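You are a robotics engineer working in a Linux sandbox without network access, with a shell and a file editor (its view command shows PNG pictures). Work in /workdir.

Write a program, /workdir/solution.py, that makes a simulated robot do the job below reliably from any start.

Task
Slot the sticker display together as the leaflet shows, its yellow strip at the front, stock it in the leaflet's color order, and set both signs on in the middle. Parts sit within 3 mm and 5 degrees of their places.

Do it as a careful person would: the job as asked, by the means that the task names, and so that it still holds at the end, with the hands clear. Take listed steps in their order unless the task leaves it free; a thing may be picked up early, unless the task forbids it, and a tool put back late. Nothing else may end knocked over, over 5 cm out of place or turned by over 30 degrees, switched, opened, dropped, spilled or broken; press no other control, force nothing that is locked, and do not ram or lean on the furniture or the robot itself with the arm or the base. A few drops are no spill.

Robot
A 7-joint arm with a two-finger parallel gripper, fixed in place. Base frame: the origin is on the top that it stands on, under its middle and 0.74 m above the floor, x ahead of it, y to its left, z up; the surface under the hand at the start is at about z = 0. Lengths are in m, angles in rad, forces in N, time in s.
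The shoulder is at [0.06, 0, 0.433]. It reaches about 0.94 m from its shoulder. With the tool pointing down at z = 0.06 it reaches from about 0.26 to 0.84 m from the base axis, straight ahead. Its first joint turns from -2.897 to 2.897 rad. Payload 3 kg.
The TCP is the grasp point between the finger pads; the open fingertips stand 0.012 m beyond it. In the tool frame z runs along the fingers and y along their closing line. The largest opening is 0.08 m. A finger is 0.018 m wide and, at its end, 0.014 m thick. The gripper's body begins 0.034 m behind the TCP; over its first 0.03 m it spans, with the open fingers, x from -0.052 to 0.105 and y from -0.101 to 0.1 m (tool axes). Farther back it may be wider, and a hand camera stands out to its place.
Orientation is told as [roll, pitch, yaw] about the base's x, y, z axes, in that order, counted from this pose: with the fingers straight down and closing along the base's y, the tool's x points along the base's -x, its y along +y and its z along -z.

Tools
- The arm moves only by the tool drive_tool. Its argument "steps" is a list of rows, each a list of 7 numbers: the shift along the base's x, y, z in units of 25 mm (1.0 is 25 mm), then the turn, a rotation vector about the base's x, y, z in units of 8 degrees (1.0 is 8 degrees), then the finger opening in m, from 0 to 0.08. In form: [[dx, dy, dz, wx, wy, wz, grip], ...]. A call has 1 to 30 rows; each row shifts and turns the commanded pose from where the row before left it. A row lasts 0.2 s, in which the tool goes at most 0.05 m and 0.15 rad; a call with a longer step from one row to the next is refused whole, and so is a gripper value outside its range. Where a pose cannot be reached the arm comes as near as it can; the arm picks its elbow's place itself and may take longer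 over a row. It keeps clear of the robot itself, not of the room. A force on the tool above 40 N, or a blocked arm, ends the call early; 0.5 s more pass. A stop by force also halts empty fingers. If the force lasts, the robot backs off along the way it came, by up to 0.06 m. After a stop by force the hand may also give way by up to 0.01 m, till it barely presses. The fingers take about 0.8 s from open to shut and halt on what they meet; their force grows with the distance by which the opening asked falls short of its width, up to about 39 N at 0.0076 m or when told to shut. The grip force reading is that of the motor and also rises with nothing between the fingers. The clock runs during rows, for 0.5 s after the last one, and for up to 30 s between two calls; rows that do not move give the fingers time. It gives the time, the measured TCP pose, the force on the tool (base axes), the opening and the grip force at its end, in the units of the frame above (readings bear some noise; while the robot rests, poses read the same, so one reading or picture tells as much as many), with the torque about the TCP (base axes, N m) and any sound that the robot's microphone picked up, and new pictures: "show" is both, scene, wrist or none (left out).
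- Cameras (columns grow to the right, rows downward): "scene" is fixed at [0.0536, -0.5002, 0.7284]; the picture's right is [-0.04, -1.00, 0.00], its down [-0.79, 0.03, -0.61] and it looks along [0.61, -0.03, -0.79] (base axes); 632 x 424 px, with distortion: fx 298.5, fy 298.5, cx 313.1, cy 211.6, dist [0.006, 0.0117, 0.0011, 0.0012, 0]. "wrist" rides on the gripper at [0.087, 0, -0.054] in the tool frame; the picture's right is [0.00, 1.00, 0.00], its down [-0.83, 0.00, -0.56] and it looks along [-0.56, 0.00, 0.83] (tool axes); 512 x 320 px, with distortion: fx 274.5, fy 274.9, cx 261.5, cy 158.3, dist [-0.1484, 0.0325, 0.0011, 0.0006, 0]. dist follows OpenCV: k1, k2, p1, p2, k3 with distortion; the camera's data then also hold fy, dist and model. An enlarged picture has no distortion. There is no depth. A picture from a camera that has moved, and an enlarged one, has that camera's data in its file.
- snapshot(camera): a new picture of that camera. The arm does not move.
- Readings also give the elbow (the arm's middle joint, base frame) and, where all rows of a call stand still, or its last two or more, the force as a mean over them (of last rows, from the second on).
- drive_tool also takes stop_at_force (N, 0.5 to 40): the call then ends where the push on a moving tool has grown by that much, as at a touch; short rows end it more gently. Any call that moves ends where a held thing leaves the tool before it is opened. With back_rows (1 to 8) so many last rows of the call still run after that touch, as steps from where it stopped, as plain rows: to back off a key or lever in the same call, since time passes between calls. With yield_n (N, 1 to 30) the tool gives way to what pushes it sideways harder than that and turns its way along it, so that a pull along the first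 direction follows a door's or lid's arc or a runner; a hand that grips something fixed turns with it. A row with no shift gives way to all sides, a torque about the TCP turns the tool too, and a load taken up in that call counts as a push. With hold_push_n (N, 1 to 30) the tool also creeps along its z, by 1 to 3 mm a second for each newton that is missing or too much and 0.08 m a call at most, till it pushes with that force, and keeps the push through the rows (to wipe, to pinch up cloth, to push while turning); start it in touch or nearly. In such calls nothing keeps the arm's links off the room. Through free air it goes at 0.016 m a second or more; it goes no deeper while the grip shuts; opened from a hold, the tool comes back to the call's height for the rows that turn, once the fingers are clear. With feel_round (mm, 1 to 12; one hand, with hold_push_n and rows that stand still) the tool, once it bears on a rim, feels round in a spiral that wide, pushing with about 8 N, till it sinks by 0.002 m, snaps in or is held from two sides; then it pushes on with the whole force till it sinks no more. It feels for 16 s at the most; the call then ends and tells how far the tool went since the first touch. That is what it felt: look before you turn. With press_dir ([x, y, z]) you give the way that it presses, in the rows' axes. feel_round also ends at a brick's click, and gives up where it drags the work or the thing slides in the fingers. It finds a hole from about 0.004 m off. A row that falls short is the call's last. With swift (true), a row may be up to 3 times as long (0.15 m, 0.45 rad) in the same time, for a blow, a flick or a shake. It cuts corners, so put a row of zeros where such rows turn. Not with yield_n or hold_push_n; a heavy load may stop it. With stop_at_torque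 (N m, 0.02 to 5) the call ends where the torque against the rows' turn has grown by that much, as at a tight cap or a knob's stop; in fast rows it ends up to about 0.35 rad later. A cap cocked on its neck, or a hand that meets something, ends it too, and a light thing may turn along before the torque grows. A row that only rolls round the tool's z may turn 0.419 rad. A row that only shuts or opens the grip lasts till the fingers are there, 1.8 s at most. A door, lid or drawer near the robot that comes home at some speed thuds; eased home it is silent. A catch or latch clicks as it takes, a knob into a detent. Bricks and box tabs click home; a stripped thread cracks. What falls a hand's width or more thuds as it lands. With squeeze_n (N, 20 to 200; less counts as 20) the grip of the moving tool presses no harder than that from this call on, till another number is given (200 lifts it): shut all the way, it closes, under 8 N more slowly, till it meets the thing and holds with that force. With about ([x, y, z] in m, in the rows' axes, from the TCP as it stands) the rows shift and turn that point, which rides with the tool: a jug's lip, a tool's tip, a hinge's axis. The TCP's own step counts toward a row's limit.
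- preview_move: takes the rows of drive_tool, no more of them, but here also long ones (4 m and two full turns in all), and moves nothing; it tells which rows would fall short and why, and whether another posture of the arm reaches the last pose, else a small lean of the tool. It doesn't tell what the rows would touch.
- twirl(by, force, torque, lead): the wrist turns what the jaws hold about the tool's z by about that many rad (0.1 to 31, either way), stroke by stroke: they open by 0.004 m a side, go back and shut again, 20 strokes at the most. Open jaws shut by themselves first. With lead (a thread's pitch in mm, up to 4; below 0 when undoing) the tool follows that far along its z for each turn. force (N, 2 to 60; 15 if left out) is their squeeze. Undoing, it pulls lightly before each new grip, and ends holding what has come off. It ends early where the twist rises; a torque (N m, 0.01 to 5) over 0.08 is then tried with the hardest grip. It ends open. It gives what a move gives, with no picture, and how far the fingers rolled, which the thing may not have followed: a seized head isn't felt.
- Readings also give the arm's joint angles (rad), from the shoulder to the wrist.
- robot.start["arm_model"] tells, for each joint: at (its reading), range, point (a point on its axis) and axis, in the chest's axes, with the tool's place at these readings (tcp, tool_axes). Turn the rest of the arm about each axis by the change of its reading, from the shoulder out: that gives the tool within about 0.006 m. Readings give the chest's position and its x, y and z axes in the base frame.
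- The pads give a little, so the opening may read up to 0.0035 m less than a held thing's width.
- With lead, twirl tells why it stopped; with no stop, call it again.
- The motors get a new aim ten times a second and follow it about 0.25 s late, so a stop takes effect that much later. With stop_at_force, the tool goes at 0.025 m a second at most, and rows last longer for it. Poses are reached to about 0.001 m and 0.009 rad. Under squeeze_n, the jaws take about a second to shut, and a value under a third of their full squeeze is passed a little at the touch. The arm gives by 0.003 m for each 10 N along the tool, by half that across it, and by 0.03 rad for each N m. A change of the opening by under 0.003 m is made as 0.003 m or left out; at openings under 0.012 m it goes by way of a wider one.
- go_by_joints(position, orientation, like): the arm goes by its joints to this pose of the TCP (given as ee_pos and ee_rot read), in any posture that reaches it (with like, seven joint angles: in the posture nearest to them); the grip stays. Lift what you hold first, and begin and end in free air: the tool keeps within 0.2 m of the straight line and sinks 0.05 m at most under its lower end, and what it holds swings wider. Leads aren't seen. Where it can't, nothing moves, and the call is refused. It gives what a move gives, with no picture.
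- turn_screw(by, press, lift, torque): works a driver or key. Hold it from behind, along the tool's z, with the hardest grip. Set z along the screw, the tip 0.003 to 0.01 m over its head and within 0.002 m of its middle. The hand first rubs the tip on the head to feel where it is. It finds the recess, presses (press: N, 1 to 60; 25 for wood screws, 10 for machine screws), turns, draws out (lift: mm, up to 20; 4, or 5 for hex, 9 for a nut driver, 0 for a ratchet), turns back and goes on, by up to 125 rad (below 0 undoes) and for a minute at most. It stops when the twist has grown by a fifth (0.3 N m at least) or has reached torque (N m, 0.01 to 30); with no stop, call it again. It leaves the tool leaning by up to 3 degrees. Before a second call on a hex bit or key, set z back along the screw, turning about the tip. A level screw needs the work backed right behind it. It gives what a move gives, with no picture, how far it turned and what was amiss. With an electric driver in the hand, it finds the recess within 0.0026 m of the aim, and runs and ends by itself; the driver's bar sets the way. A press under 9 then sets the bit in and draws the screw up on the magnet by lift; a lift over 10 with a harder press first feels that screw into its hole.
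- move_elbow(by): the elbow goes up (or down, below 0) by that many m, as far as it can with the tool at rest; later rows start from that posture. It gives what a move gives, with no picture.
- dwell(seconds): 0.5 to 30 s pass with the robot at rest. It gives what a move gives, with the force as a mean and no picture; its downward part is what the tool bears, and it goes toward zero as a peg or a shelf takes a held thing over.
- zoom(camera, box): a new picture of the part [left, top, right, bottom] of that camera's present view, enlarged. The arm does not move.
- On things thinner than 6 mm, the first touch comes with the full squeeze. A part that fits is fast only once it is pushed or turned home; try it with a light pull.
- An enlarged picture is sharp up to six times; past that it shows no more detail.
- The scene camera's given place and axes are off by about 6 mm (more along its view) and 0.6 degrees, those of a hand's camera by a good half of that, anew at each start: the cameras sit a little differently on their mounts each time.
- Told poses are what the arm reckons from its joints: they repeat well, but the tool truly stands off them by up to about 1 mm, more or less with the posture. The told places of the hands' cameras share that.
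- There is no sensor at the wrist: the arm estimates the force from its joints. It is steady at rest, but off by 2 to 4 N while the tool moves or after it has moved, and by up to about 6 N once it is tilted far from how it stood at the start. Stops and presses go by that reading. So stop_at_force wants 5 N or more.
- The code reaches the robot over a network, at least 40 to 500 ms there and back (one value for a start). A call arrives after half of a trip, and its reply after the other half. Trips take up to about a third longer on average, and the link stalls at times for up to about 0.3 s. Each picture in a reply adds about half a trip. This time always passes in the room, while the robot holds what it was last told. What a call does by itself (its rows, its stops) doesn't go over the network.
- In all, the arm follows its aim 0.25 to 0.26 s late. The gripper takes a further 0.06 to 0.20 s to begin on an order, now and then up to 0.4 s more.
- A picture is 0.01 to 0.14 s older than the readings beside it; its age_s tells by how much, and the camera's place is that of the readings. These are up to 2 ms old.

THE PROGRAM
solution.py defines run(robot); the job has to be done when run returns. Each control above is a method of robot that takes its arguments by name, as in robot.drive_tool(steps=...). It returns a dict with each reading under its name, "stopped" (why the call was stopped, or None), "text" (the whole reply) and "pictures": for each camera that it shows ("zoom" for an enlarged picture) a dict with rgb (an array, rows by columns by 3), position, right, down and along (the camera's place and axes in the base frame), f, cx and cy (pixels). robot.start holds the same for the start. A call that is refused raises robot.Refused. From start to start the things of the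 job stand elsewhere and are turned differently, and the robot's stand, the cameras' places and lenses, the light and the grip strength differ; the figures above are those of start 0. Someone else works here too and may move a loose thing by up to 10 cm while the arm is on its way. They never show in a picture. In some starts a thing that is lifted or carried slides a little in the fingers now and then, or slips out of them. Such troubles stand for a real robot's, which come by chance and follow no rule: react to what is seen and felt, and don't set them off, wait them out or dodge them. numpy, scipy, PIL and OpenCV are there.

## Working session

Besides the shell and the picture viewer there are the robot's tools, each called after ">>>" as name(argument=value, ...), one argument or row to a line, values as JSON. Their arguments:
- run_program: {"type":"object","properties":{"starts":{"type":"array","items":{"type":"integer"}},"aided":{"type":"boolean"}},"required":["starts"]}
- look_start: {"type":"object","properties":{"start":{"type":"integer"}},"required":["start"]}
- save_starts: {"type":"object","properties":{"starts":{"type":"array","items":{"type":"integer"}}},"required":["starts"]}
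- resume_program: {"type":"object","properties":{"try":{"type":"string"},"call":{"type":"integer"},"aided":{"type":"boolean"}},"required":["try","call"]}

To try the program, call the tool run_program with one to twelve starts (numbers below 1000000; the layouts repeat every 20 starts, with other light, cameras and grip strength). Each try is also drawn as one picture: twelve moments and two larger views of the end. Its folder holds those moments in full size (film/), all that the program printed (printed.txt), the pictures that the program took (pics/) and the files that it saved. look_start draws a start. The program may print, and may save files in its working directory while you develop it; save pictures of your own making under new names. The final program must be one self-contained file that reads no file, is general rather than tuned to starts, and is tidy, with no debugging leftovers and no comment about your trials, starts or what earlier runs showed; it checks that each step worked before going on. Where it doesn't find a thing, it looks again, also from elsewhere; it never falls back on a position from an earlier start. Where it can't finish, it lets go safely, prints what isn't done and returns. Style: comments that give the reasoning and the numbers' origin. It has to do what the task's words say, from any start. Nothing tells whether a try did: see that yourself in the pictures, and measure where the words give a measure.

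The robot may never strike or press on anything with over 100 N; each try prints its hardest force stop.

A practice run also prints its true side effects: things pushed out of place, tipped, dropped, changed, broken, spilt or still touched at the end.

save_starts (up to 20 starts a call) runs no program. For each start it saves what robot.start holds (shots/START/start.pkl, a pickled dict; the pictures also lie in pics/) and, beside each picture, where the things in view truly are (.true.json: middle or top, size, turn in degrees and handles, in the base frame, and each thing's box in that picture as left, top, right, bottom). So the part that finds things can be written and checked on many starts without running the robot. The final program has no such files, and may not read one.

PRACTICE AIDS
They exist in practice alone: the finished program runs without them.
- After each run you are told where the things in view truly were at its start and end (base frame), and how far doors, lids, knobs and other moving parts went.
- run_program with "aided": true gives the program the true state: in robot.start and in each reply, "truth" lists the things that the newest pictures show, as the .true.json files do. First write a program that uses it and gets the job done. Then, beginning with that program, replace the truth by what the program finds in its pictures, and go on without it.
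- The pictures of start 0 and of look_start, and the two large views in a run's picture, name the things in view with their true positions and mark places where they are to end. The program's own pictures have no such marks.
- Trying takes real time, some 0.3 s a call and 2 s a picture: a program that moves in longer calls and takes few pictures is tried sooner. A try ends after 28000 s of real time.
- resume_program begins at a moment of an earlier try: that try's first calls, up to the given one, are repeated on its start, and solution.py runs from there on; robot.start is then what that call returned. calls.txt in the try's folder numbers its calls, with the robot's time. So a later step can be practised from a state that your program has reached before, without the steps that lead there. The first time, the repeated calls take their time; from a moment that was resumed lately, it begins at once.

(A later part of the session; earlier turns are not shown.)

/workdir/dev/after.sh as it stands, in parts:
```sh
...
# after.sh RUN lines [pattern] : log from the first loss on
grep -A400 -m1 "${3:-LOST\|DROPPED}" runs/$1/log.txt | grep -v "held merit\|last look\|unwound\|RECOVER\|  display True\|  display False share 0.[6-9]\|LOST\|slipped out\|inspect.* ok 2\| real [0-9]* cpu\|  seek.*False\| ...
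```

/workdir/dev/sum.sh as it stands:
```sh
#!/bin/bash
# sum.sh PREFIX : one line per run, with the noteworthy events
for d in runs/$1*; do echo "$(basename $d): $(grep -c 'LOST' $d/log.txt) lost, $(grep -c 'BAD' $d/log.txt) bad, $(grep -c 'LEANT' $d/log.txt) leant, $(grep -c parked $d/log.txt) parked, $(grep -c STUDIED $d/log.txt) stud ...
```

>>> run_program(
  starts=[360,361,362,363,364,367,368,370,371,373,376,377],
  aided=true,
)

```text
start 360: the program ran to its end; ended at 1424 s after 536 calls; force stops 0; side effects: none; picture: runs/051_start360/film.png
truly, at the start (base frame, m): low step middle [0.301, -0.219, 0.021], turned -133.0 degrees; high step middle [0.262, -0.191, 0.033], turned 45.0 degrees; stepped side middle [0.38, -0.112, 0.06], turned 45.0 degrees; stepped side middle [0.426, -0.066, 0.06], turned 45.0 degrees; slotted rail middle [0.463, -0.393, 0.02], turned 45.0 degrees; slotted rail middle [0.424, -0.354, 0.02], turned 45.0 degrees; slotted rail middle [0.385, -0.315, 0.02], turned 45.0 degrees; back panel middle [0.346, -0.276, 0.032], turned 45.0 degrees; red sticker box middle [0.717, 0.03, 0.041], turned 77.0 degrees; orange sticker box middle [0.675, -0.158, 0.041], turned 10.0 degrees; yellow sticker box middle [0.878, 0.017, 0.041], turned -80.0 degrees; green sticker box middle [0.583, -0.278, 0.041], turned -61.0 degrees; teal sticker box middle [0.865, 0.087, 0.041], turned 26.0 degrees; blue sticker box middle [0.774, -0.063, 0.041], turned -106.0 degrees; purple sticker box middle [0.803, -0.107, 0.041], turned 30.0 degrees; pink sticker box middle [0.643, 0.208, 0.041], turned 85.0 degrees
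truly, at the end (base frame, m): stepped side middle [0.502, -0.184, 0.07], turned 45.0 degrees; stepped side middle [0.608, -0.078, 0.07], turned 45.0 degrees; slotted rail middle [0.564, -0.139, 0.062], turned 45.0 degrees; slotted rail middle [0.581, -0.157, 0.038], turned 45.0 degrees; slotted rail middle [0.547, -0.122, 0.086], turned 45.0 degrees; back panel middle [0.529, -0.104, 0.098], turned 45.0 degrees; red sticker box middle [0.537, -0.181, 0.059], turned 45.0 degrees; orange sticker box middle [0.574, -0.146, 0.059], turned -134.0 degrees; yellow sticker box middle [0.607, -0.114, 0.059], turned -134.0 degrees; green sticker box middle [0.521, -0.164, 0.083], turned 45.0 degrees; teal sticker box middle [0.555, -0.132, 0.083], turned 45.0 degrees; blue sticker box middle [0.587, -0.097, 0.083], turned -135.0 degrees; purple sticker box middle [0.504, -0.148, 0.107], turned 45.0 degrees; pink sticker box middle [0.538, -0.114, 0.107], turned 45.0 degrees; brown sticker box middle [0.571, -0.082, 0.107], turned 45.0 degrees; large sign middle [0.528, -0.105, 0.146], turned 45.0 degrees
The display is built, stocked and signed.

start 361: the program ran to its end; ended at 3347 s after 1359 calls; force stops 0; side effects: sd brown on the floor; picture: runs/051_start361/film.png
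truly, at the start (base frame, m): low step middle [0.375, -0.163, 0.021], turned 45.0 degrees; high step middle [0.332, -0.12, 0.033], turned 45.0 degrees; stepped side middle [0.451, -0.041, 0.06], turned 45.0 degrees; stepped side middle [0.497, 0.005, 0.06], turned 45.0 degrees; slotted rail middle [0.534, -0.322, 0.02], turned 45.0 degrees; slotted rail middle [0.495, -0.283, 0.02], turned 45.0 degrees; slotted rail middle [0.456, -0.244, 0.02], turned 45.0 degrees; back panel middle [0.417, -0.205, 0.032], turned 45.0 degrees; red sticker box middle [0.726, 0.043, 0.041], turned 152.0 degrees; orange sticker box middle [0.841, -0.041, 0.041], turned 56.0 degrees; yellow sticker box middle [0.872, 0.168, 0.041], turned 149.0 degrees; green sticker box middle [0.87, 0.022, 0.041], turned -36.0 degrees; teal sticker box middle [0.91, 0.074, 0.041], turned 28.0 degrees; blue sticker box middle [0.695, 0.115, 0.041], turned 60.0 degrees; purple sticker box middle [0.823, 0.066, 0.041], turned 161.0 degrees; pink sticker box middle [0.779, 0.279, 0.041], turned -162.0 degrees
truly, at the end (base frame, m): high step middle [0.611, -0.045, 0.051], turned 45.0 degrees; stepped side middle [0.573, -0.113, 0.07], turned 45.0 degrees; stepped side middle [0.678, -0.007, 0.07], turned 45.0 degrees; slotted rail middle [0.617, -0.051, 0.086], turned 45.0 degrees; slotted rail middle [0.652, -0.086, 0.038], turned 45.0 degrees; slotted rail middle [0.634, -0.069, 0.062], turned 45.0 degrees; back panel middle [0.6, -0.034, 0.098], turned 45.0 degrees; red sticker box middle [0.609, -0.11, 0.059], turned -135.0 degrees; orange sticker box middle [0.643, -0.077, 0.059], turned -135.0 degrees; yellow sticker box middle [0.676, -0.043, 0.059], turned -135.0 degrees; green sticker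 box middle [0.592, -0.093, 0.083], turned 45.0 degrees; teal sticker box middle [0.626, -0.06, 0.083], turned 45.0 degrees; blue sticker box middle [0.658, -0.027, 0.083], turned 45.0 degrees; purple sticker box middle [0.576, -0.077, 0.107], turned -135.0 degrees; pink sticker box middle [0.609, -0.043, 0.107], turned -135.0 degrees; brown sticker box middle [1.139, -0.303, -0.731], turned 139.0 degrees
The brown box is given up for now: the brown box was not found.
The brown box is given up for now: the brown box was not found.
Not in place: brown box.

start 362: the program ran to its end; ended at 1229 s after 492 calls; force stops 0; side effects: none; picture: runs/051_start362/film.png
truly, at the start (base frame, m): low step middle [0.25, -0.18, 0.021], turned 0.0 degrees; high step middle [0.25, -0.12, 0.033], turned 0.0 degrees; stepped side middle [0.39, -0.148, 0.06], turned 0.0 degrees; stepped side middle [0.455, -0.148, 0.06], turned 0.0 degrees; slotted rail middle [0.25, -0.405, 0.02], turned 0.0 degrees; slotted rail middle [0.25, -0.35, 0.02], turned 0.0 degrees; slotted rail middle [0.25, -0.295, 0.02], turned 0.0 degrees; back panel middle [0.25, -0.24, 0.032], turned 0.0 degrees; red sticker box middle [0.464, -0.398, 0.041], turned 173.0 degrees; orange sticker box middle [0.763, -0.307, 0.041], turned 38.0 degrees; yellow sticker box middle [0.637, -0.438, 0.041], turned 118.0 degrees; green sticker box middle [0.544, -0.411, 0.041], turned 168.0 degrees; teal sticker box middle [0.863, -0.188, 0.041], turned 152.0 degrees; blue sticker box middle [0.674, -0.37, 0.041], turned -143.0 degrees; purple sticker box middle [0.495, -0.129, 0.041], turned 161.0 degrees; pink sticker box middle [0.73, -0.183, 0.041], turned -18.0 degrees
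truly, at the end (base frame, m): stepped side middle [0.575, -0.286, 0.07], turned 0.0 degrees; stepped side middle [0.426, -0.286, 0.07], turned 0.0 degrees; slotted rail middle [0.501, -0.274, 0.086], turned 0.0 degrees; slotted rail middle [0.501, -0.298, 0.062], turned 0.0 degrees; slotted rail middle [0.501, -0.323, 0.038], turned 0.0 degrees; back panel middle [0.501, -0.249, 0.098], turned 0.0 degrees; red sticker box middle [0.453, -0.309, 0.059], turned 0.0 degrees; orange sticker box middle [0.502, -0.31, 0.059], turned -180.0 degrees; yellow sticker box middle [0.548, -0.309, 0.059], turned -180.0 degrees; green sticker box middle [0.453, -0.286, 0.083], turned -180.0 degrees; teal sticker box middle [0.5, -0.286, 0.083], turned 180.0 degrees; blue sticker box middle [0.548, -0.285, 0.083], turned -180.0 degrees; purple sticker box middle [0.452, -0.262, 0.107], turned 180.0 degrees; pink sticker box middle [0.499, -0.262, 0.107], turned 180.0 degrees; brown sticker box middle [0.546, -0.262, 0.107], turned 0.0 degrees; large sign middle [0.499, -0.25, 0.146], turned 0.0 degrees
The display is built, stocked and signed.

start 363: the program ran to its end; ended at 1135 s after 490 calls; force stops 0; side effects: none; picture: runs/051_start363/film.png
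truly, at the start (base frame, m): low step middle [0.293, -0.274, 0.021], turned 45.0 degrees; high step middle [0.303, -0.163, 0.033], turned 42.0 degrees; stepped side middle [0.38, -0.112, 0.06], turned 45.0 degrees; stepped side middle [0.426, -0.066, 0.06], turned 45.0 degrees; slotted rail middle [0.463, -0.393, 0.02], turned 45.0 degrees; slotted rail middle [0.424, -0.354, 0.02], turned 45.0 degrees; slotted rail middle [0.385, -0.315, 0.02], turned 45.0 degrees; back panel middle [0.346, -0.276, 0.032], turned 45.0 degrees; red sticker box middle [0.694, 0.064, 0.041], turned -32.0 degrees; orange sticker box middle [0.709, -0.136, 0.041], turned 142.0 degrees; yellow sticker box middle [0.702, -0.189, 0.041], turned 137.0 degrees; green sticker box middle [0.666, -0.222, 0.041], turned -14.0 degrees; teal sticker box middle [0.853, 0.076, 0.041], turned -142.0 degrees; blue sticker box middle [0.826, 0.129, 0.041], turned -34.0 degrees; purple sticker box middle [0.686, 0.238, 0.041], turned -97.0 degrees; pink sticker box middle [0.909, 0.038, 0.041], turned -151.0 degrees
truly, at the end (base frame, m): stepped side middle [0.608, -0.078, 0.07], turned 45.0 degrees; stepped side middle [0.502, -0.183, 0.07], turned 45.0 degrees; slotted rail middle [0.546, -0.122, 0.086], turned 45.0 degrees; slotted rail middle [0.563, -0.139, 0.062], turned 45.0 degrees; slotted rail middle [0.581, -0.156, 0.038], turned 45.0 degrees; back panel middle [0.529, -0.105, 0.098], turned 45.0 degrees; red sticker box middle [0.537, -0.181, 0.059], turned 45.0 degrees; orange sticker box middle [0.571, -0.148, 0.059], turned -135.0 degrees; yellow sticker box middle [0.605, -0.113, 0.059], turned 45.0 degrees; green sticker box middle [0.52, -0.164, 0.083], turned 45.0 degrees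; teal sticker box middle [0.554, -0.131, 0.083], turned -135.0 degrees; blue sticker box middle [0.587, -0.097, 0.083], turned -135.0 degrees; purple sticker box middle [0.504, -0.148, 0.107], turned -135.0 degrees; pink sticker box middle [0.538, -0.113, 0.107], turned -135.0 degrees; brown sticker box middle [0.57, -0.078, 0.107], turned -135.0 degrees; large sign middle [0.528, -0.105, 0.146], turned 45.0 degrees
The display is built, stocked and signed.

start 364: the program ran to its end; ended at 1104 s after 493 calls; force stops 0; side effects: none; picture: runs/051_start364/film.png
truly, at the start (base frame, m): low step middle [0.304, -0.233, 0.021], turned 45.0 degrees; high step middle [0.262, -0.191, 0.033], turned 45.0 degrees; stepped side middle [0.38, -0.112, 0.06], turned 45.0 degrees; stepped side middle [0.426, -0.066, 0.06], turned 45.0 degrees; slotted rail middle [0.463, -0.393, 0.02], turned 45.0 degrees; slotted rail middle [0.424, -0.354, 0.02], turned 45.0 degrees; slotted rail middle [0.385, -0.315, 0.02], turned 45.0 degrees; back panel middle [0.346, -0.276, 0.032], turned 45.0 degrees; red sticker box middle [0.912, 0.045, 0.041], turned 39.0 degrees; orange sticker box middle [0.74, 0.221, 0.041], turned 67.0 degrees; yellow sticker box middle [0.665, -0.235, 0.041], turned -90.0 degrees; green sticker box middle [0.805, -0.002, 0.041], turned -68.0 degrees; teal sticker box middle [0.691, -0.165, 0.041], turned -45.0 degrees; blue sticker box middle [0.865, 0.075, 0.041], turned -167.0 degrees; purple sticker box middle [0.694, 0.006, 0.041], turned 80.0 degrees; pink sticker box middle [0.704, 0.153, 0.041], turned -51.0 degrees
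truly, at the end (base frame, m): high step middle [0.54, -0.116, 0.051], turned 45.0 degrees; stepped side middle [0.608, -0.078, 0.07], turned 45.0 degrees; stepped side middle [0.502, -0.183, 0.07], turned 45.0 degrees; slotted rail middle [0.546, -0.122, 0.086], turned 45.0 degrees; slotted rail middle [0.581, -0.156, 0.038], turned 45.0 degrees; slotted rail middle [0.563, -0.139, 0.062], turned 45.0 degrees; back panel middle [0.529, -0.105, 0.098], turned 45.0 degrees; red sticker box middle [0.538, -0.18, 0.059], turned 45.0 degrees; orange sticker box middle [0.571, -0.147, 0.059], turned 45.0 degrees; yellow sticker box middle [0.605, -0.113, 0.059], turned -135.0 degrees; green sticker box middle [0.521, -0.164, 0.083], turned -135.0 degrees; teal sticker box middle [0.554, -0.131, 0.083], turned 45.0 degrees; blue sticker box middle [0.587, -0.098, 0.083], turned -135.0 degrees; purple sticker box middle [0.504, -0.146, 0.107], turned 45.0 degrees; pink sticker box middle [0.538, -0.114, 0.107], turned 45.0 degrees; brown sticker box middle [0.57, -0.079, 0.107], turned 45.0 degrees
The display is built, stocked and signed.

start 367: the program ran to its end; ended at 1320 s after 549 calls; force stops 0; side effects: none; picture: runs/051_start367/film.png
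truly, at the start (base frame, m): low step middle [0.259, -0.146, 0.021], turned 40.0 degrees; high step middle [0.262, -0.049, 0.033], turned 45.0 degrees; stepped side middle [0.38, 0.03, 0.06], turned 45.0 degrees; stepped side middle [0.426, 0.076, 0.06], turned 45.0 degrees; slotted rail middle [0.463, -0.251, 0.02], turned 45.0 degrees; slotted rail middle [0.424, -0.212, 0.02], turned 45.0 degrees; slotted rail middle [0.385, -0.173, 0.02], turned 45.0 degrees; back panel middle [0.346, -0.134, 0.032], turned 45.0 degrees; red sticker box middle [0.802, 0.076, 0.041], turned -59.0 degrees; orange sticker box middle [0.845, 0.336, 0.023], turned 51.0 degrees; yellow sticker box middle [0.75, 0.143, 0.041], turned -163.0 degrees; green sticker box middle [0.719, 0.221, 0.041], turned 133.0 degrees; teal sticker box middle [0.907, 0.179, 0.041], turned 163.0 degrees; blue sticker box middle [0.49, 0.185, 0.041], turned 41.0 degrees; purple sticker box middle [0.624, 0.223, 0.041], turned 18.0 degrees; pink sticker box middle [0.764, 0.023, 0.041], turned -68.0 degrees
truly, at the end (base frame, m): stepped side middle [0.608, 0.064, 0.07], turned 45.0 degrees; stepped side middle [0.502, -0.042, 0.07], turned 45.0 degrees; slotted rail middle [0.546, 0.02, 0.086], turned 45.0 degrees; slotted rail middle [0.564, 0.002, 0.062], turned 45.0 degrees; slotted rail middle [0.581, -0.014, 0.038], turned 45.0 degrees; back panel middle [0.529, 0.037, 0.098], turned 45.0 degrees; red sticker box middle [0.539, -0.039, 0.059], turned -135.0 degrees; orange sticker box middle [0.572, -0.005, 0.059], turned 45.0 degrees; yellow sticker box middle [0.606, 0.028, 0.059], turned -135.0 degrees; green sticker box middle [0.521, -0.023, 0.083], turned 45.0 degrees; teal sticker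 box middle [0.556, 0.011, 0.083], turned 45.0 degrees; blue sticker box middle [0.589, 0.045, 0.083], turned 45.0 degrees; purple sticker box middle [0.504, -0.006, 0.107], turned -135.0 degrees; pink sticker box middle [0.539, 0.028, 0.107], turned -135.0 degrees; brown sticker box middle [0.571, 0.061, 0.107], turned -135.0 degrees; large sign middle [0.529, 0.037, 0.146], turned 45.0 degrees
The display is built, stocked and signed.

start 368: the program ran to its end; ended at 1251 s after 504 calls; force stops 0; side effects: none; picture: runs/051_start368/film.png
truly, at the start (base frame, m): low step middle [0.304, -0.233, 0.021], turned 45.0 degrees; high step middle [0.262, -0.191, 0.033], turned 45.0 degrees; stepped side middle [0.38, -0.112, 0.06], turned 45.0 degrees; stepped side middle [0.426, -0.066, 0.06], turned 45.0 degrees; slotted rail middle [0.463, -0.393, 0.02], turned 45.0 degrees; slotted rail middle [0.424, -0.354, 0.02], turned 45.0 degrees; slotted rail middle [0.385, -0.315, 0.02], turned 45.0 degrees; back panel middle [0.346, -0.276, 0.032], turned 45.0 degrees; red sticker box middle [0.674, -0.166, 0.041], turned -105.0 degrees; orange sticker box middle [0.536, 0.01, 0.041], turned 137.0 degrees; yellow sticker box middle [0.611, 0.065, 0.041], turned -78.0 degrees; green sticker box middle [0.539, 0.065, 0.041], turned -45.0 degrees; teal sticker box middle [0.887, -0.013, 0.041], turned -34.0 degrees; blue sticker box middle [0.716, -0.189, 0.041], turned 46.0 degrees; purple sticker box middle [0.757, 0.136, 0.041], turned -137.0 degrees; pink sticker box middle [0.791, -0.045, 0.041], turned -170.0 degrees
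truly, at the end (base frame, m): high step middle [0.54, -0.115, 0.051], turned 45.0 degrees; stepped side middle [0.503, -0.183, 0.07], turned 45.0 degrees; stepped side middle [0.609, -0.078, 0.07], turned 45.0 degrees; slotted rail middle [0.582, -0.157, 0.038], turned 45.0 degrees; slotted rail middle [0.564, -0.139, 0.062], turned 45.0 degrees; slotted rail middle [0.548, -0.122, 0.086], turned 45.0 degrees; back panel middle [0.53, -0.105, 0.098], turned 45.0 degrees; red sticker box middle [0.539, -0.181, 0.059], turned -135.0 degrees; orange sticker box middle [0.573, -0.148, 0.059], turned 45.0 degrees; yellow sticker box middle [0.606, -0.115, 0.059], turned 47.0 degrees; green sticker box middle [0.522, -0.164, 0.083], turned -135.0 degrees; teal sticker box middle [0.556, -0.132, 0.083], turned 45.0 degrees; blue sticker box middle [0.589, -0.096, 0.083], turned 45.0 degrees; purple sticker box middle [0.506, -0.148, 0.107], turned -135.0 degrees; pink sticker box middle [0.54, -0.114, 0.107], turned -135.0 degrees; brown sticker box middle [0.572, -0.08, 0.107], turned 45.0 degrees
The display is built, stocked and signed.

start 370: the program ran to its end; ended at 1303 s after 565 calls; force stops 0; side effects: none; picture: runs/051_start370/film.png
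truly, at the start (base frame, m): low step middle [0.304, -0.233, 0.021], turned 45.0 degrees; high step middle [0.262, -0.191, 0.033], turned 45.0 degrees; stepped side middle [0.38, -0.112, 0.06], turned 45.0 degrees; stepped side middle [0.426, -0.066, 0.06], turned 45.0 degrees; slotted rail middle [0.463, -0.393, 0.02], turned 45.0 degrees; slotted rail middle [0.424, -0.354, 0.02], turned 45.0 degrees; slotted rail middle [0.385, -0.315, 0.02], turned 45.0 degrees; back panel middle [0.346, -0.276, 0.032], turned 45.0 degrees; red sticker box middle [0.704, -0.142, 0.041], turned 20.0 degrees; orange sticker box middle [0.725, 0.035, 0.041], turned 118.0 degrees; yellow sticker box middle [0.46, -0.053, 0.041], turned -27.0 degrees; green sticker box middle [0.465, 0.025, 0.041], turned 51.0 degrees; teal sticker box middle [0.843, 0.192, 0.009], turned 143.0 degrees; blue sticker box middle [0.813, -0.04, 0.041], turned -52.0 degrees; purple sticker box middle [0.75, -0.118, 0.041], turned -53.0 degrees; pink sticker box middle [0.863, 0.061, 0.041], turned 106.0 degrees
truly, at the end (base frame, m): stepped side middle [0.607, -0.078, 0.07], turned 45.0 degrees; stepped side middle [0.502, -0.183, 0.07], turned 45.0 degrees; slotted rail middle [0.563, -0.139, 0.062], turned 45.0 degrees; slotted rail middle [0.581, -0.156, 0.038], turned 45.0 degrees; slotted rail middle [0.546, -0.122, 0.086], turned 45.0 degrees; back panel middle [0.528, -0.104, 0.098], turned 45.0 degrees; red sticker box middle [0.538, -0.182, 0.059], turned 45.0 degrees; orange sticker box middle [0.571, -0.148, 0.059], turned 45.0 degrees; yellow sticker box middle [0.605, -0.115, 0.059], turned 45.0 degrees; green sticker box middle [0.52, -0.165, 0.083], turned 45.0 degrees; teal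 sticker box middle [0.554, -0.131, 0.083], turned -135.0 degrees; blue sticker box middle [0.587, -0.096, 0.083], turned -135.0 degrees; purple sticker box middle [0.504, -0.146, 0.107], turned -135.0 degrees; pink sticker box middle [0.538, -0.114, 0.107], turned -135.0 degrees; brown sticker box middle [0.569, -0.079, 0.107], turned -135.0 degrees; large sign middle [0.529, -0.103, 0.146], turned 45.0 degrees
The display is built, stocked and signed.

start 371: the program ran to its end; ended at 1918 s after 670 calls; force stops 1, the hardest at 40 N; side effects: none; picture: runs/051_start371/film.png
truly, at the start (base frame, m): low step middle [0.375, -0.233, 0.021], turned 45.0 degrees; high step middle [0.332, -0.191, 0.033], turned 45.0 degrees; stepped side middle [0.451, -0.112, 0.06], turned 45.0 degrees; stepped side middle [0.497, -0.066, 0.06], turned 45.0 degrees; slotted rail middle [0.534, -0.393, 0.02], turned 45.0 degrees; slotted rail middle [0.495, -0.354, 0.02], turned 45.0 degrees; slotted rail middle [0.456, -0.315, 0.02], turned 45.0 degrees; back panel middle [0.417, -0.276, 0.032], turned 45.0 degrees; red sticker box middle [0.838, 0.256, 0.009], turned -56.0 degrees; orange sticker box middle [0.787, -0.081, 0.041], turned 7.0 degrees; yellow sticker box middle [0.718, -0.211, 0.041], turned 28.0 degrees; green sticker box middle [0.867, -0.058, 0.041], turned 61.0 degrees; teal sticker box middle [0.755, -0.154, 0.041], turned -84.0 degrees; blue sticker box middle [0.706, -0.006, 0.041], turned -178.0 degrees; purple sticker box middle [0.763, 0.21, 0.041], turned 143.0 degrees; pink sticker box middle [0.682, 0.182, 0.041], turned 113.0 degrees
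truly, at the end (base frame, m): stepped side middle [0.678, -0.078, 0.07], turned 44.0 degrees; stepped side middle [0.572, -0.183, 0.07], turned 45.0 degrees; slotted rail middle [0.634, -0.139, 0.062], turned 45.0 degrees; slotted rail middle [0.651, -0.156, 0.038], turned 45.0 degrees; slotted rail middle [0.617, -0.122, 0.086], turned 45.0 degrees; back panel middle [0.599, -0.104, 0.098], turned 45.0 degrees; red sticker box middle [0.608, -0.181, 0.059], turned 44.0 degrees; orange sticker box middle [0.642, -0.147, 0.059], turned 44.0 degrees; yellow sticker box middle [0.675, -0.114, 0.059], turned 45.0 degrees; green sticker box middle [0.592, -0.165, 0.083], turned 45.0 degrees; teal sticker box middle [0.625, -0.13, 0.083], turned -136.0 degrees; blue sticker box middle [0.66, -0.098, 0.083], turned -136.0 degrees; purple sticker box middle [0.573, -0.147, 0.107], turned -135.0 degrees; pink sticker box middle [0.609, -0.114, 0.107], turned 44.0 degrees; brown sticker box middle [0.642, -0.081, 0.107], turned 45.0 degrees; large sign middle [0.599, -0.104, 0.146], turned 44.0 degrees
The display is built, stocked and signed.

start 373: the program ran to its end; ended at 2156 s after 763 calls; force stops 0; side effects: none; picture: runs/051_start373/film.png
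truly, at the start (base frame, m): low step middle [0.304, -0.233, 0.021], turned 45.0 degrees; high step middle [0.262, -0.191, 0.033], turned 45.0 degrees; stepped side middle [0.38, -0.112, 0.06], turned 45.0 degrees; stepped side middle [0.426, -0.066, 0.06], turned 45.0 degrees; slotted rail middle [0.463, -0.393, 0.02], turned 45.0 degrees; slotted rail middle [0.424, -0.354, 0.02], turned 45.0 degrees; slotted rail middle [0.385, -0.315, 0.02], turned 45.0 degrees; back panel middle [0.346, -0.276, 0.032], turned 45.0 degrees; red sticker box middle [0.606, -0.265, 0.041], turned 131.0 degrees; orange sticker box middle [0.813, 0.001, 0.041], turned 82.0 degrees; yellow sticker box middle [0.667, -0.046, 0.041], turned 61.0 degrees; green sticker box middle [0.708, 0.158, 0.041], turned 23.0 degrees; teal sticker box middle [0.612, 0.18, 0.041], turned -48.0 degrees; blue sticker box middle [0.627, 0.052, 0.041], turned -145.0 degrees; purple sticker box middle [0.819, 0.202, 0.009], turned -51.0 degrees; pink sticker box middle [0.728, -0.165, 0.041], turned 107.0 degrees
truly, at the end (base frame, m): low step middle [0.557, -0.133, 0.039], turned 45.0 degrees; high step middle [0.54, -0.116, 0.051], turned 45.0 degrees; stepped side middle [0.608, -0.079, 0.07], turned 45.0 degrees; stepped side middle [0.503, -0.185, 0.07], turned 45.0 degrees; slotted rail middle [0.547, -0.123, 0.086], turned 45.0 degrees; slotted rail middle [0.581, -0.158, 0.038], turned 45.0 degrees; slotted rail middle [0.564, -0.14, 0.062], turned 45.0 degrees; back panel middle [0.53, -0.106, 0.098], turned 45.0 degrees; red sticker box middle [0.539, -0.183, 0.059], turned 45.0 degrees; orange sticker box middle [0.572, -0.148, 0.059], turned 45.0 degrees; yellow sticker box middle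 [0.606, -0.116, 0.059], turned 45.0 degrees; green sticker box middle [0.522, -0.166, 0.083], turned 45.0 degrees; teal sticker box middle [0.555, -0.132, 0.083], turned -135.0 degrees; blue sticker box middle [0.588, -0.099, 0.083], turned -135.0 degrees; purple sticker box middle [0.505, -0.15, 0.107], turned 45.0 degrees; pink sticker box middle [0.538, -0.116, 0.107], turned 45.0 degrees
The small sign is given up for now: there is no way to grip the small sign.
Not in place: small sign.

start 376: the program ran to its end; ended at 1109 s after 484 calls; force stops 0; side effects: none; picture: runs/051_start376/film.png
truly, at the start (base frame, m): low step middle [0.289, -0.233, 0.021], turned -143.0 degrees; high step middle [0.262, -0.191, 0.033], turned 45.0 degrees; stepped side middle [0.38, -0.112, 0.06], turned 45.0 degrees; stepped side middle [0.426, -0.066, 0.06], turned 45.0 degrees; slotted rail middle [0.463, -0.393, 0.02], turned 45.0 degrees; slotted rail middle [0.424, -0.354, 0.02], turned 45.0 degrees; slotted rail middle [0.385, -0.315, 0.02], turned 45.0 degrees; back panel middle [0.346, -0.276, 0.032], turned 45.0 degrees; red sticker box middle [0.737, 0.189, 0.041], turned 61.0 degrees; orange sticker box middle [0.762, 0.009, 0.041], turned -74.0 degrees; yellow sticker box middle [0.863, 0.052, 0.041], turned -65.0 degrees; green sticker box middle [0.537, -0.001, 0.041], turned -137.0 degrees; teal sticker box middle [0.598, 0.17, 0.041], turned -19.0 degrees; blue sticker box middle [0.67, -0.176, 0.041], turned 100.0 degrees; purple sticker box middle [0.716, -0.139, 0.041], turned 67.0 degrees; pink sticker box middle [0.799, -0.04, 0.041], turned 75.0 degrees
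truly, at the end (base frame, m): stepped side middle [0.503, -0.184, 0.07], turned 45.0 degrees; stepped side middle [0.608, -0.078, 0.07], turned 45.0 degrees; slotted rail middle [0.564, -0.14, 0.062], turned 45.0 degrees; slotted rail middle [0.582, -0.157, 0.038], turned 45.0 degrees; slotted rail middle [0.547, -0.122, 0.086], turned 45.0 degrees; back panel middle [0.53, -0.105, 0.098], turned 45.0 degrees; red sticker box middle [0.538, -0.182, 0.059], turned 45.0 degrees; orange sticker box middle [0.573, -0.148, 0.059], turned -135.0 degrees; yellow sticker box middle [0.606, -0.116, 0.059], turned -135.0 degrees; green sticker box middle [0.522, -0.165, 0.083], turned -135.0 degrees; teal sticker box middle [0.556, -0.13, 0.083], turned 45.0 degrees; blue sticker box middle [0.588, -0.096, 0.083], turned 45.0 degrees; purple sticker box middle [0.505, -0.147, 0.107], turned 45.0 degrees; pink sticker box middle [0.539, -0.114, 0.107], turned 45.0 degrees; brown sticker box middle [0.573, -0.081, 0.107], turned 45.0 degrees; large sign middle [0.53, -0.105, 0.146], turned 45.0 degrees
The display is built, stocked and signed.

start 377: the program ran to its end; ended at 1082 s after 495 calls; force stops 0; side effects: none; picture: runs/051_start377/film.png
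truly, at the start (base frame, m): low step middle [0.15, -0.28, 0.021], turned 0.0 degrees; high step middle [0.15, -0.22, 0.033], turned 0.0 degrees; stepped side middle [0.29, -0.248, 0.06], turned 0.0 degrees; stepped side middle [0.355, -0.248, 0.06], turned 0.0 degrees; slotted rail middle [0.15, -0.505, 0.02], turned 0.0 degrees; slotted rail middle [0.15, -0.45, 0.02], turned 0.0 degrees; slotted rail middle [0.15, -0.395, 0.02], turned 0.0 degrees; back panel middle [0.15, -0.34, 0.032], turned 0.0 degrees; red sticker box middle [0.621, -0.503, 0.041], turned 101.0 degrees; orange sticker box middle [0.723, -0.199, 0.041], turned 57.0 degrees; yellow sticker box middle [0.75, -0.28, 0.041], turned -96.0 degrees; green sticker box middle [0.635, -0.398, 0.041], turned 139.0 degrees; teal sticker box middle [0.719, -0.452, 0.041], turned 11.0 degrees; blue sticker box middle [0.54, -0.308, 0.041], turned -105.0 degrees; purple sticker box middle [0.554, -0.368, 0.041], turned 42.0 degrees; pink sticker box middle [0.591, -0.28, 0.041], turned 163.0 degrees
truly, at the end (base frame, m): stepped side middle [0.475, -0.385, 0.07], turned 0.0 degrees; stepped side middle [0.326, -0.385, 0.07], turned 0.0 degrees; slotted rail middle [0.4, -0.398, 0.062], turned 0.0 degrees; slotted rail middle [0.4, -0.422, 0.038], turned 0.0 degrees; slotted rail middle [0.4, -0.373, 0.086], turned 0.0 degrees; back panel middle [0.4, -0.348, 0.098], turned 0.0 degrees; red sticker box middle [0.352, -0.409, 0.059], turned 0.0 degrees; orange sticker box middle [0.401, -0.409, 0.059], turned 0.0 degrees; yellow sticker box middle [0.448, -0.409, 0.059], turned -180.0 degrees; green sticker box middle [0.353, -0.384, 0.083], turned -180.0 degrees; teal sticker box middle [0.4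, -0.385, 0.083], turned 0.0 degrees; blue sticker box middle [0.446, -0.387, 0.083], turned 0.0 degrees; purple sticker box middle [0.353, -0.361, 0.107], turned 0.0 degrees; pink sticker box middle [0.4, -0.361, 0.107], turned 0.0 degrees; brown sticker box middle [0.447, -0.361, 0.107], turned -180.0 degrees; large sign middle [0.4, -0.348, 0.146], turned 0.0 degrees
The display is built, stocked and signed.
```

```bash
cd /workdir; bash dev/sum.sh 051 3 | cut -c1-200; echo; grep -n "brown\|BROWN\|SOUND\|STOPPED" runs/051_start361/log.txt | grep -v "seek.*False" | sed 's/ | time_s.*//' | cut -c1-160 | head -24; echo; grep -i "small\|STOPPED" runs/051_start373/log.txt | sed 's/ | time_s.*//' | cut -c1-160 | head -20; grep -B6 -A3 STOPPED runs/051_start371/log.txt | sed 's/ | time_s.*//' | cut -c1-170 | head -24
```

```text
051_start360: 6 lost, 0 bad, 0 leant, 7 parked, 9 studied | 182 LOST yellow box;182 it slipped out of the fingers;205 LOST green box;
051_start361: 6 lost, 2 bad, 0 leant, 8 parked, 66 studied | 181 LOST yellow box;181 it slipped out of the fingers;250 LOST orange box;
051_start362: 4 lost, 3 bad, 0 leant, 4 parked, 6 studied | 65 LOST purple box;65 it slipped out of the fingers;209 LOST yellow box;
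051_start363: 4 lost, 3 bad, 0 leant, 4 parked, 8 studied | 194 LOST yellow box;194 it slipped out of the fingers;233 LOST orange box;
051_start364: 4 lost, 1 bad, 0 leant, 5 parked, 6 studied | 187 LOST yellow box;187 it slipped out of the fingers;229 LOST orange box;
051_start367: 4 lost, 1 bad, 0 leant, 6 parked, 10 studied | 78 LOST blue box;78 it slipped out of the fingers;259 LOST yellow box;
051_start368: 4 lost, 0 bad, 0 leant, 5 parked, 9 studied | 225 LOST yellow box;225 it slipped out of the fingers;290 LOST orange box;
051_start370: 5 lost, 2 bad, 0 leant, 7 parked, 9 studied | 164 STOPPED stopped in row 4: the held thing ;164 LOST header sign;164 it slipped out of the fingers;
051_start371: 6 lost, 1 bad, 0 leant, 9 parked, 13 studied | 34 STOPPED stopped in row 8: the held thing l;34 LOST low step;34 it slipped out of the fingers;
051_start373: 5 lost, 8 bad, 0 leant, 6 parked, 23 studied | 195 LOST yellow box;195 it slipped out of the fingers;214 the arm fell 14 mm and 0 degrees short (s;
051_start376: 4 lost, 0 bad, 0 leant, 6 parked, 5 studied | 169 LOST green box;169 it slipped out of the fingers;216 LOST yellow box;
051_start377: 4 lost, 1 bad, 0 leant, 6 parked, 6 studied | 187 LOST yellow box;187 it slipped out of the fingers;233 LOST orange box;

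114:[249  546s] SOUND heard: thud
122:[261  574s]   plan orange box cpu 6.1 brown box
123:[264  590s]   track brown box False merit -0.01 (0.0 0.0 0.0)(-0.0 -0.0 -0.0) 
124:[264  590s]   LOST brown box
128:[275  625s]   STUDIED brown box False [0.07] False 
130:[284  645s]   STUDIED brown box False [0.09, 0.19] False 
132:[294  667s]   STUDIED brown box False [] False 
133:[302  696s]   STUDIED brown box False [0.36, 0.8] False 
135:[314  730s] TROUBLE in find : the brown box was not found
192:[409  947s] SOUND heard: thud
237:[475 1103s]   seek brown box True (998.7 -151.9 22.6) 
248:[495 1140s]   track brown box False merit -0.01 (-0.0 -0.0 0.0)(-0.0 -0.0 0.0) 
249:[495 1140s]   LOST brown box
252:[505 1164s]   STUDIED brown box False [0.08, 0.29] False 
257:[521 1210s]   STUDIED brown box False [] False 
258:[529 1240s]   STUDIED brown box False [0.37, 0.4] False 
260:[541 1273s] TROUBLE in find : the brown box was not found
271:[560 1316s] BROWN BOX real 1530 cpu 187 j3 0.5
273:[570 1336s]   STUDIED brown box False [] False 
276:[590 1384s]   STUDIED brown box False [0.34, 0.44] False 
277:[598 1414s]   STUDIED brown box False [0.13, 0.19] False 
278:[598 1414s] TROUBLE in find : the brown box was not found
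280:[600 1417s] BROWN BOX real 1598 cpu 193 j3 -0.1
282:[611 1447s]   STUDIED brown box False [] False 

[157  369s] SMALL SIGN real 470 cpu 45 j3 -0.3
[164  393s]   STUDIED small sign True [1.26, 1.28, 1.27] at (102 123 -3) up [-0. -0.  1.] 
[171  404s]   took small sign (0 0 35) w 36 open 44 gap 35.4 lean 0 roll 0 price 4.10 r 0.54 
[184  436s]   inspect small sign ok 2 merit 1.31 1.6 mm 1.2 deg (-0.9 1.0 -0.2) 
[214  544s] TROUBLE in move : the arm fell 14 mm and 0 degrees short (stopped in row 5: the force on the tool changed by as much as was asked; the commanded pos
[214  544s]    goal (577.9 -155.2 69.3) text time_s: 544.0 ee_pos: [0.5787, -0.1568, 0.0827] ee_rot: [0.005, 0.007, 2.325] contact_force: [-0.4, -0.6, 1.6] torq
[231  615s] TROUBLE in move : the arm fell 16 mm and 0 degrees short (stopped in row 5: the force on the tool changed by as much as was asked; the commanded pos
[231  615s]    goal (578.3 -154.8 68.7) text time_s: 615.0 ee_pos: [0.579, -0.1577, 0.0837] ee_rot: [-0.009, 0.264, -0.789] contact_force: [-0.2, -0.4, 4.7] tor
[614 1653s]   inspect small sign BAD 2 merit 0.58 1.7 mm 1.2 deg (-0.9 1.0 -0.2) 
[617 1660s]   inspect small sign BAD 2 merit 0.42 1.7 mm 1.2 deg (-0.9 1.0 -0.0) 
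[619 1666s]   inspect small sign BAD 3 merit -0.03 1.7 mm 1.2 deg (-0.9 1.0 -0.0) 
[622 1674s] SMALL SIGN real 1971 cpu 279 j3 0.2
[632 1709s]   STUDIED small sign True [0.9, 0.36, 1.34] at (-56 -37 28) up [ 0.01 -0.02  1.  ] 
[632 1709s]   plan small sign cpu 0.9 None
[632 1709s] TROUBLE in approach : there is no way to grip the small sign
[634 1714s] SMALL SIGN real 1996 cpu 283 j3 -0.4
[646 1758s]   STUDIED small sign True [1.12, 1.35, 0.97] at (-56 -37 29) up [ 0.   -0.02  1.  ] 
[646 1758s]   plan small sign cpu 0.9 None
[646 1758s] TROUBLE in approach : there is no way to grip the small sign
[648 1763s] SMALL SIGN real 2025 cpu 287 j3 -0.5
[  0    0s] CFG /workdir/runs/051_start371 {'box': 4}
[ 25   86s] LOW STEP real 149 cpu 25 j3 -0.0
[ 27   91s]   seek middle rail False False  TRUE-est (1 -1 0) tilt 0/0 yaw 0
[ 29   95s]   last look 1.85 (0.1 0.0 0.0)(0.0 -0.0 -0.0)  TRUE-est (1 -0 0) tilt 0/0 yaw 0
[ 33  100s]   held merit 1.88 (-0.1 -0.1 0.1)(-0.0 0.1 -0.0) gap 22.9  TRUE-est (1 -1 -0) tilt 0/0 yaw 0
[ 33  100s]   took low step (0 0 21) w 24 open 35 gap 22.9 lean 0 roll 0 price 3.17 r 0.44  TRUE-est (1 -0 0) tilt 0/0 yaw 0
[ 34  104s] STOPPED stopped in row 8: the held thing left the tool; the commanded pose is now the measured one
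[ 34  104s]   LOST low step
[ 34  104s] TROUBLE in move : it slipped out of the fingers
[ 34  104s]   RECOVER None
--
[563 1648s]   display True share 0.79 (0.2 -0.2 -0.5)(-0.0 -0.0 -0.0)
[564 1656s]   lower h=-0.4 off (0.2 -0.8) F (-1 0 2)  
[567 1661s]   display True share 0.75 (0.0 0.3 0.1)(0.0 -0.0 -0.0)
[567 1661s]   inspect green box ok 1 merit 1.89 1.6 mm 0.3 deg (-0.9 -1.1 -0.2)  TRUE-est (1 -1 0) tilt 0/0 yaw -0
[567 1661s] BROWN BOX real 1929 cpu 246 j3 0.4
[571 1668s]   last look 1.56 (0.4 0.0 -0.0)(0.0 -0.0 0.2) 
[574 1675s] STOPPED stopped in row 4: the force on the tool passed its limit at 40 N (the readings are from after the stop); the commanded pose is now the measured one
[575 1675s]   held merit 1.46 (-0.4 -0.2 -17.1)(0.1 0.1 -0.1) gap 17.4 
[576 1679s]   LOST brown box
[576 1679s] TROUBLE in lower : it slipped out of the fingers
```

```bash
cd /workdir && ls && wc -l src/* && diff -rq src /tmp/src_051; cat build.sh
```

```text
__pycache__
build.sh
dev
pics
runs
shots
solution.py
src
start0
v
   278 src/10_geometry.py
   111 src/20_kit.py
   403 src/30_vision.py
   225 src/40_arm.py
   331 src/45_parts.py
   488 src/50_bench.py
   128 src/55_plans.py
   516 src/60_job.py
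  2480 total
#!/bin/bash
cd /workdir
if [ "$1" = final ]; then cat src/*.py > solution.py; else cat src/*.py dev/hooks.py > solution.py; fi
python -m py_compile solution.py && python -m pyflakes solution.py 2>/dev/null; wc -l solution.py
```

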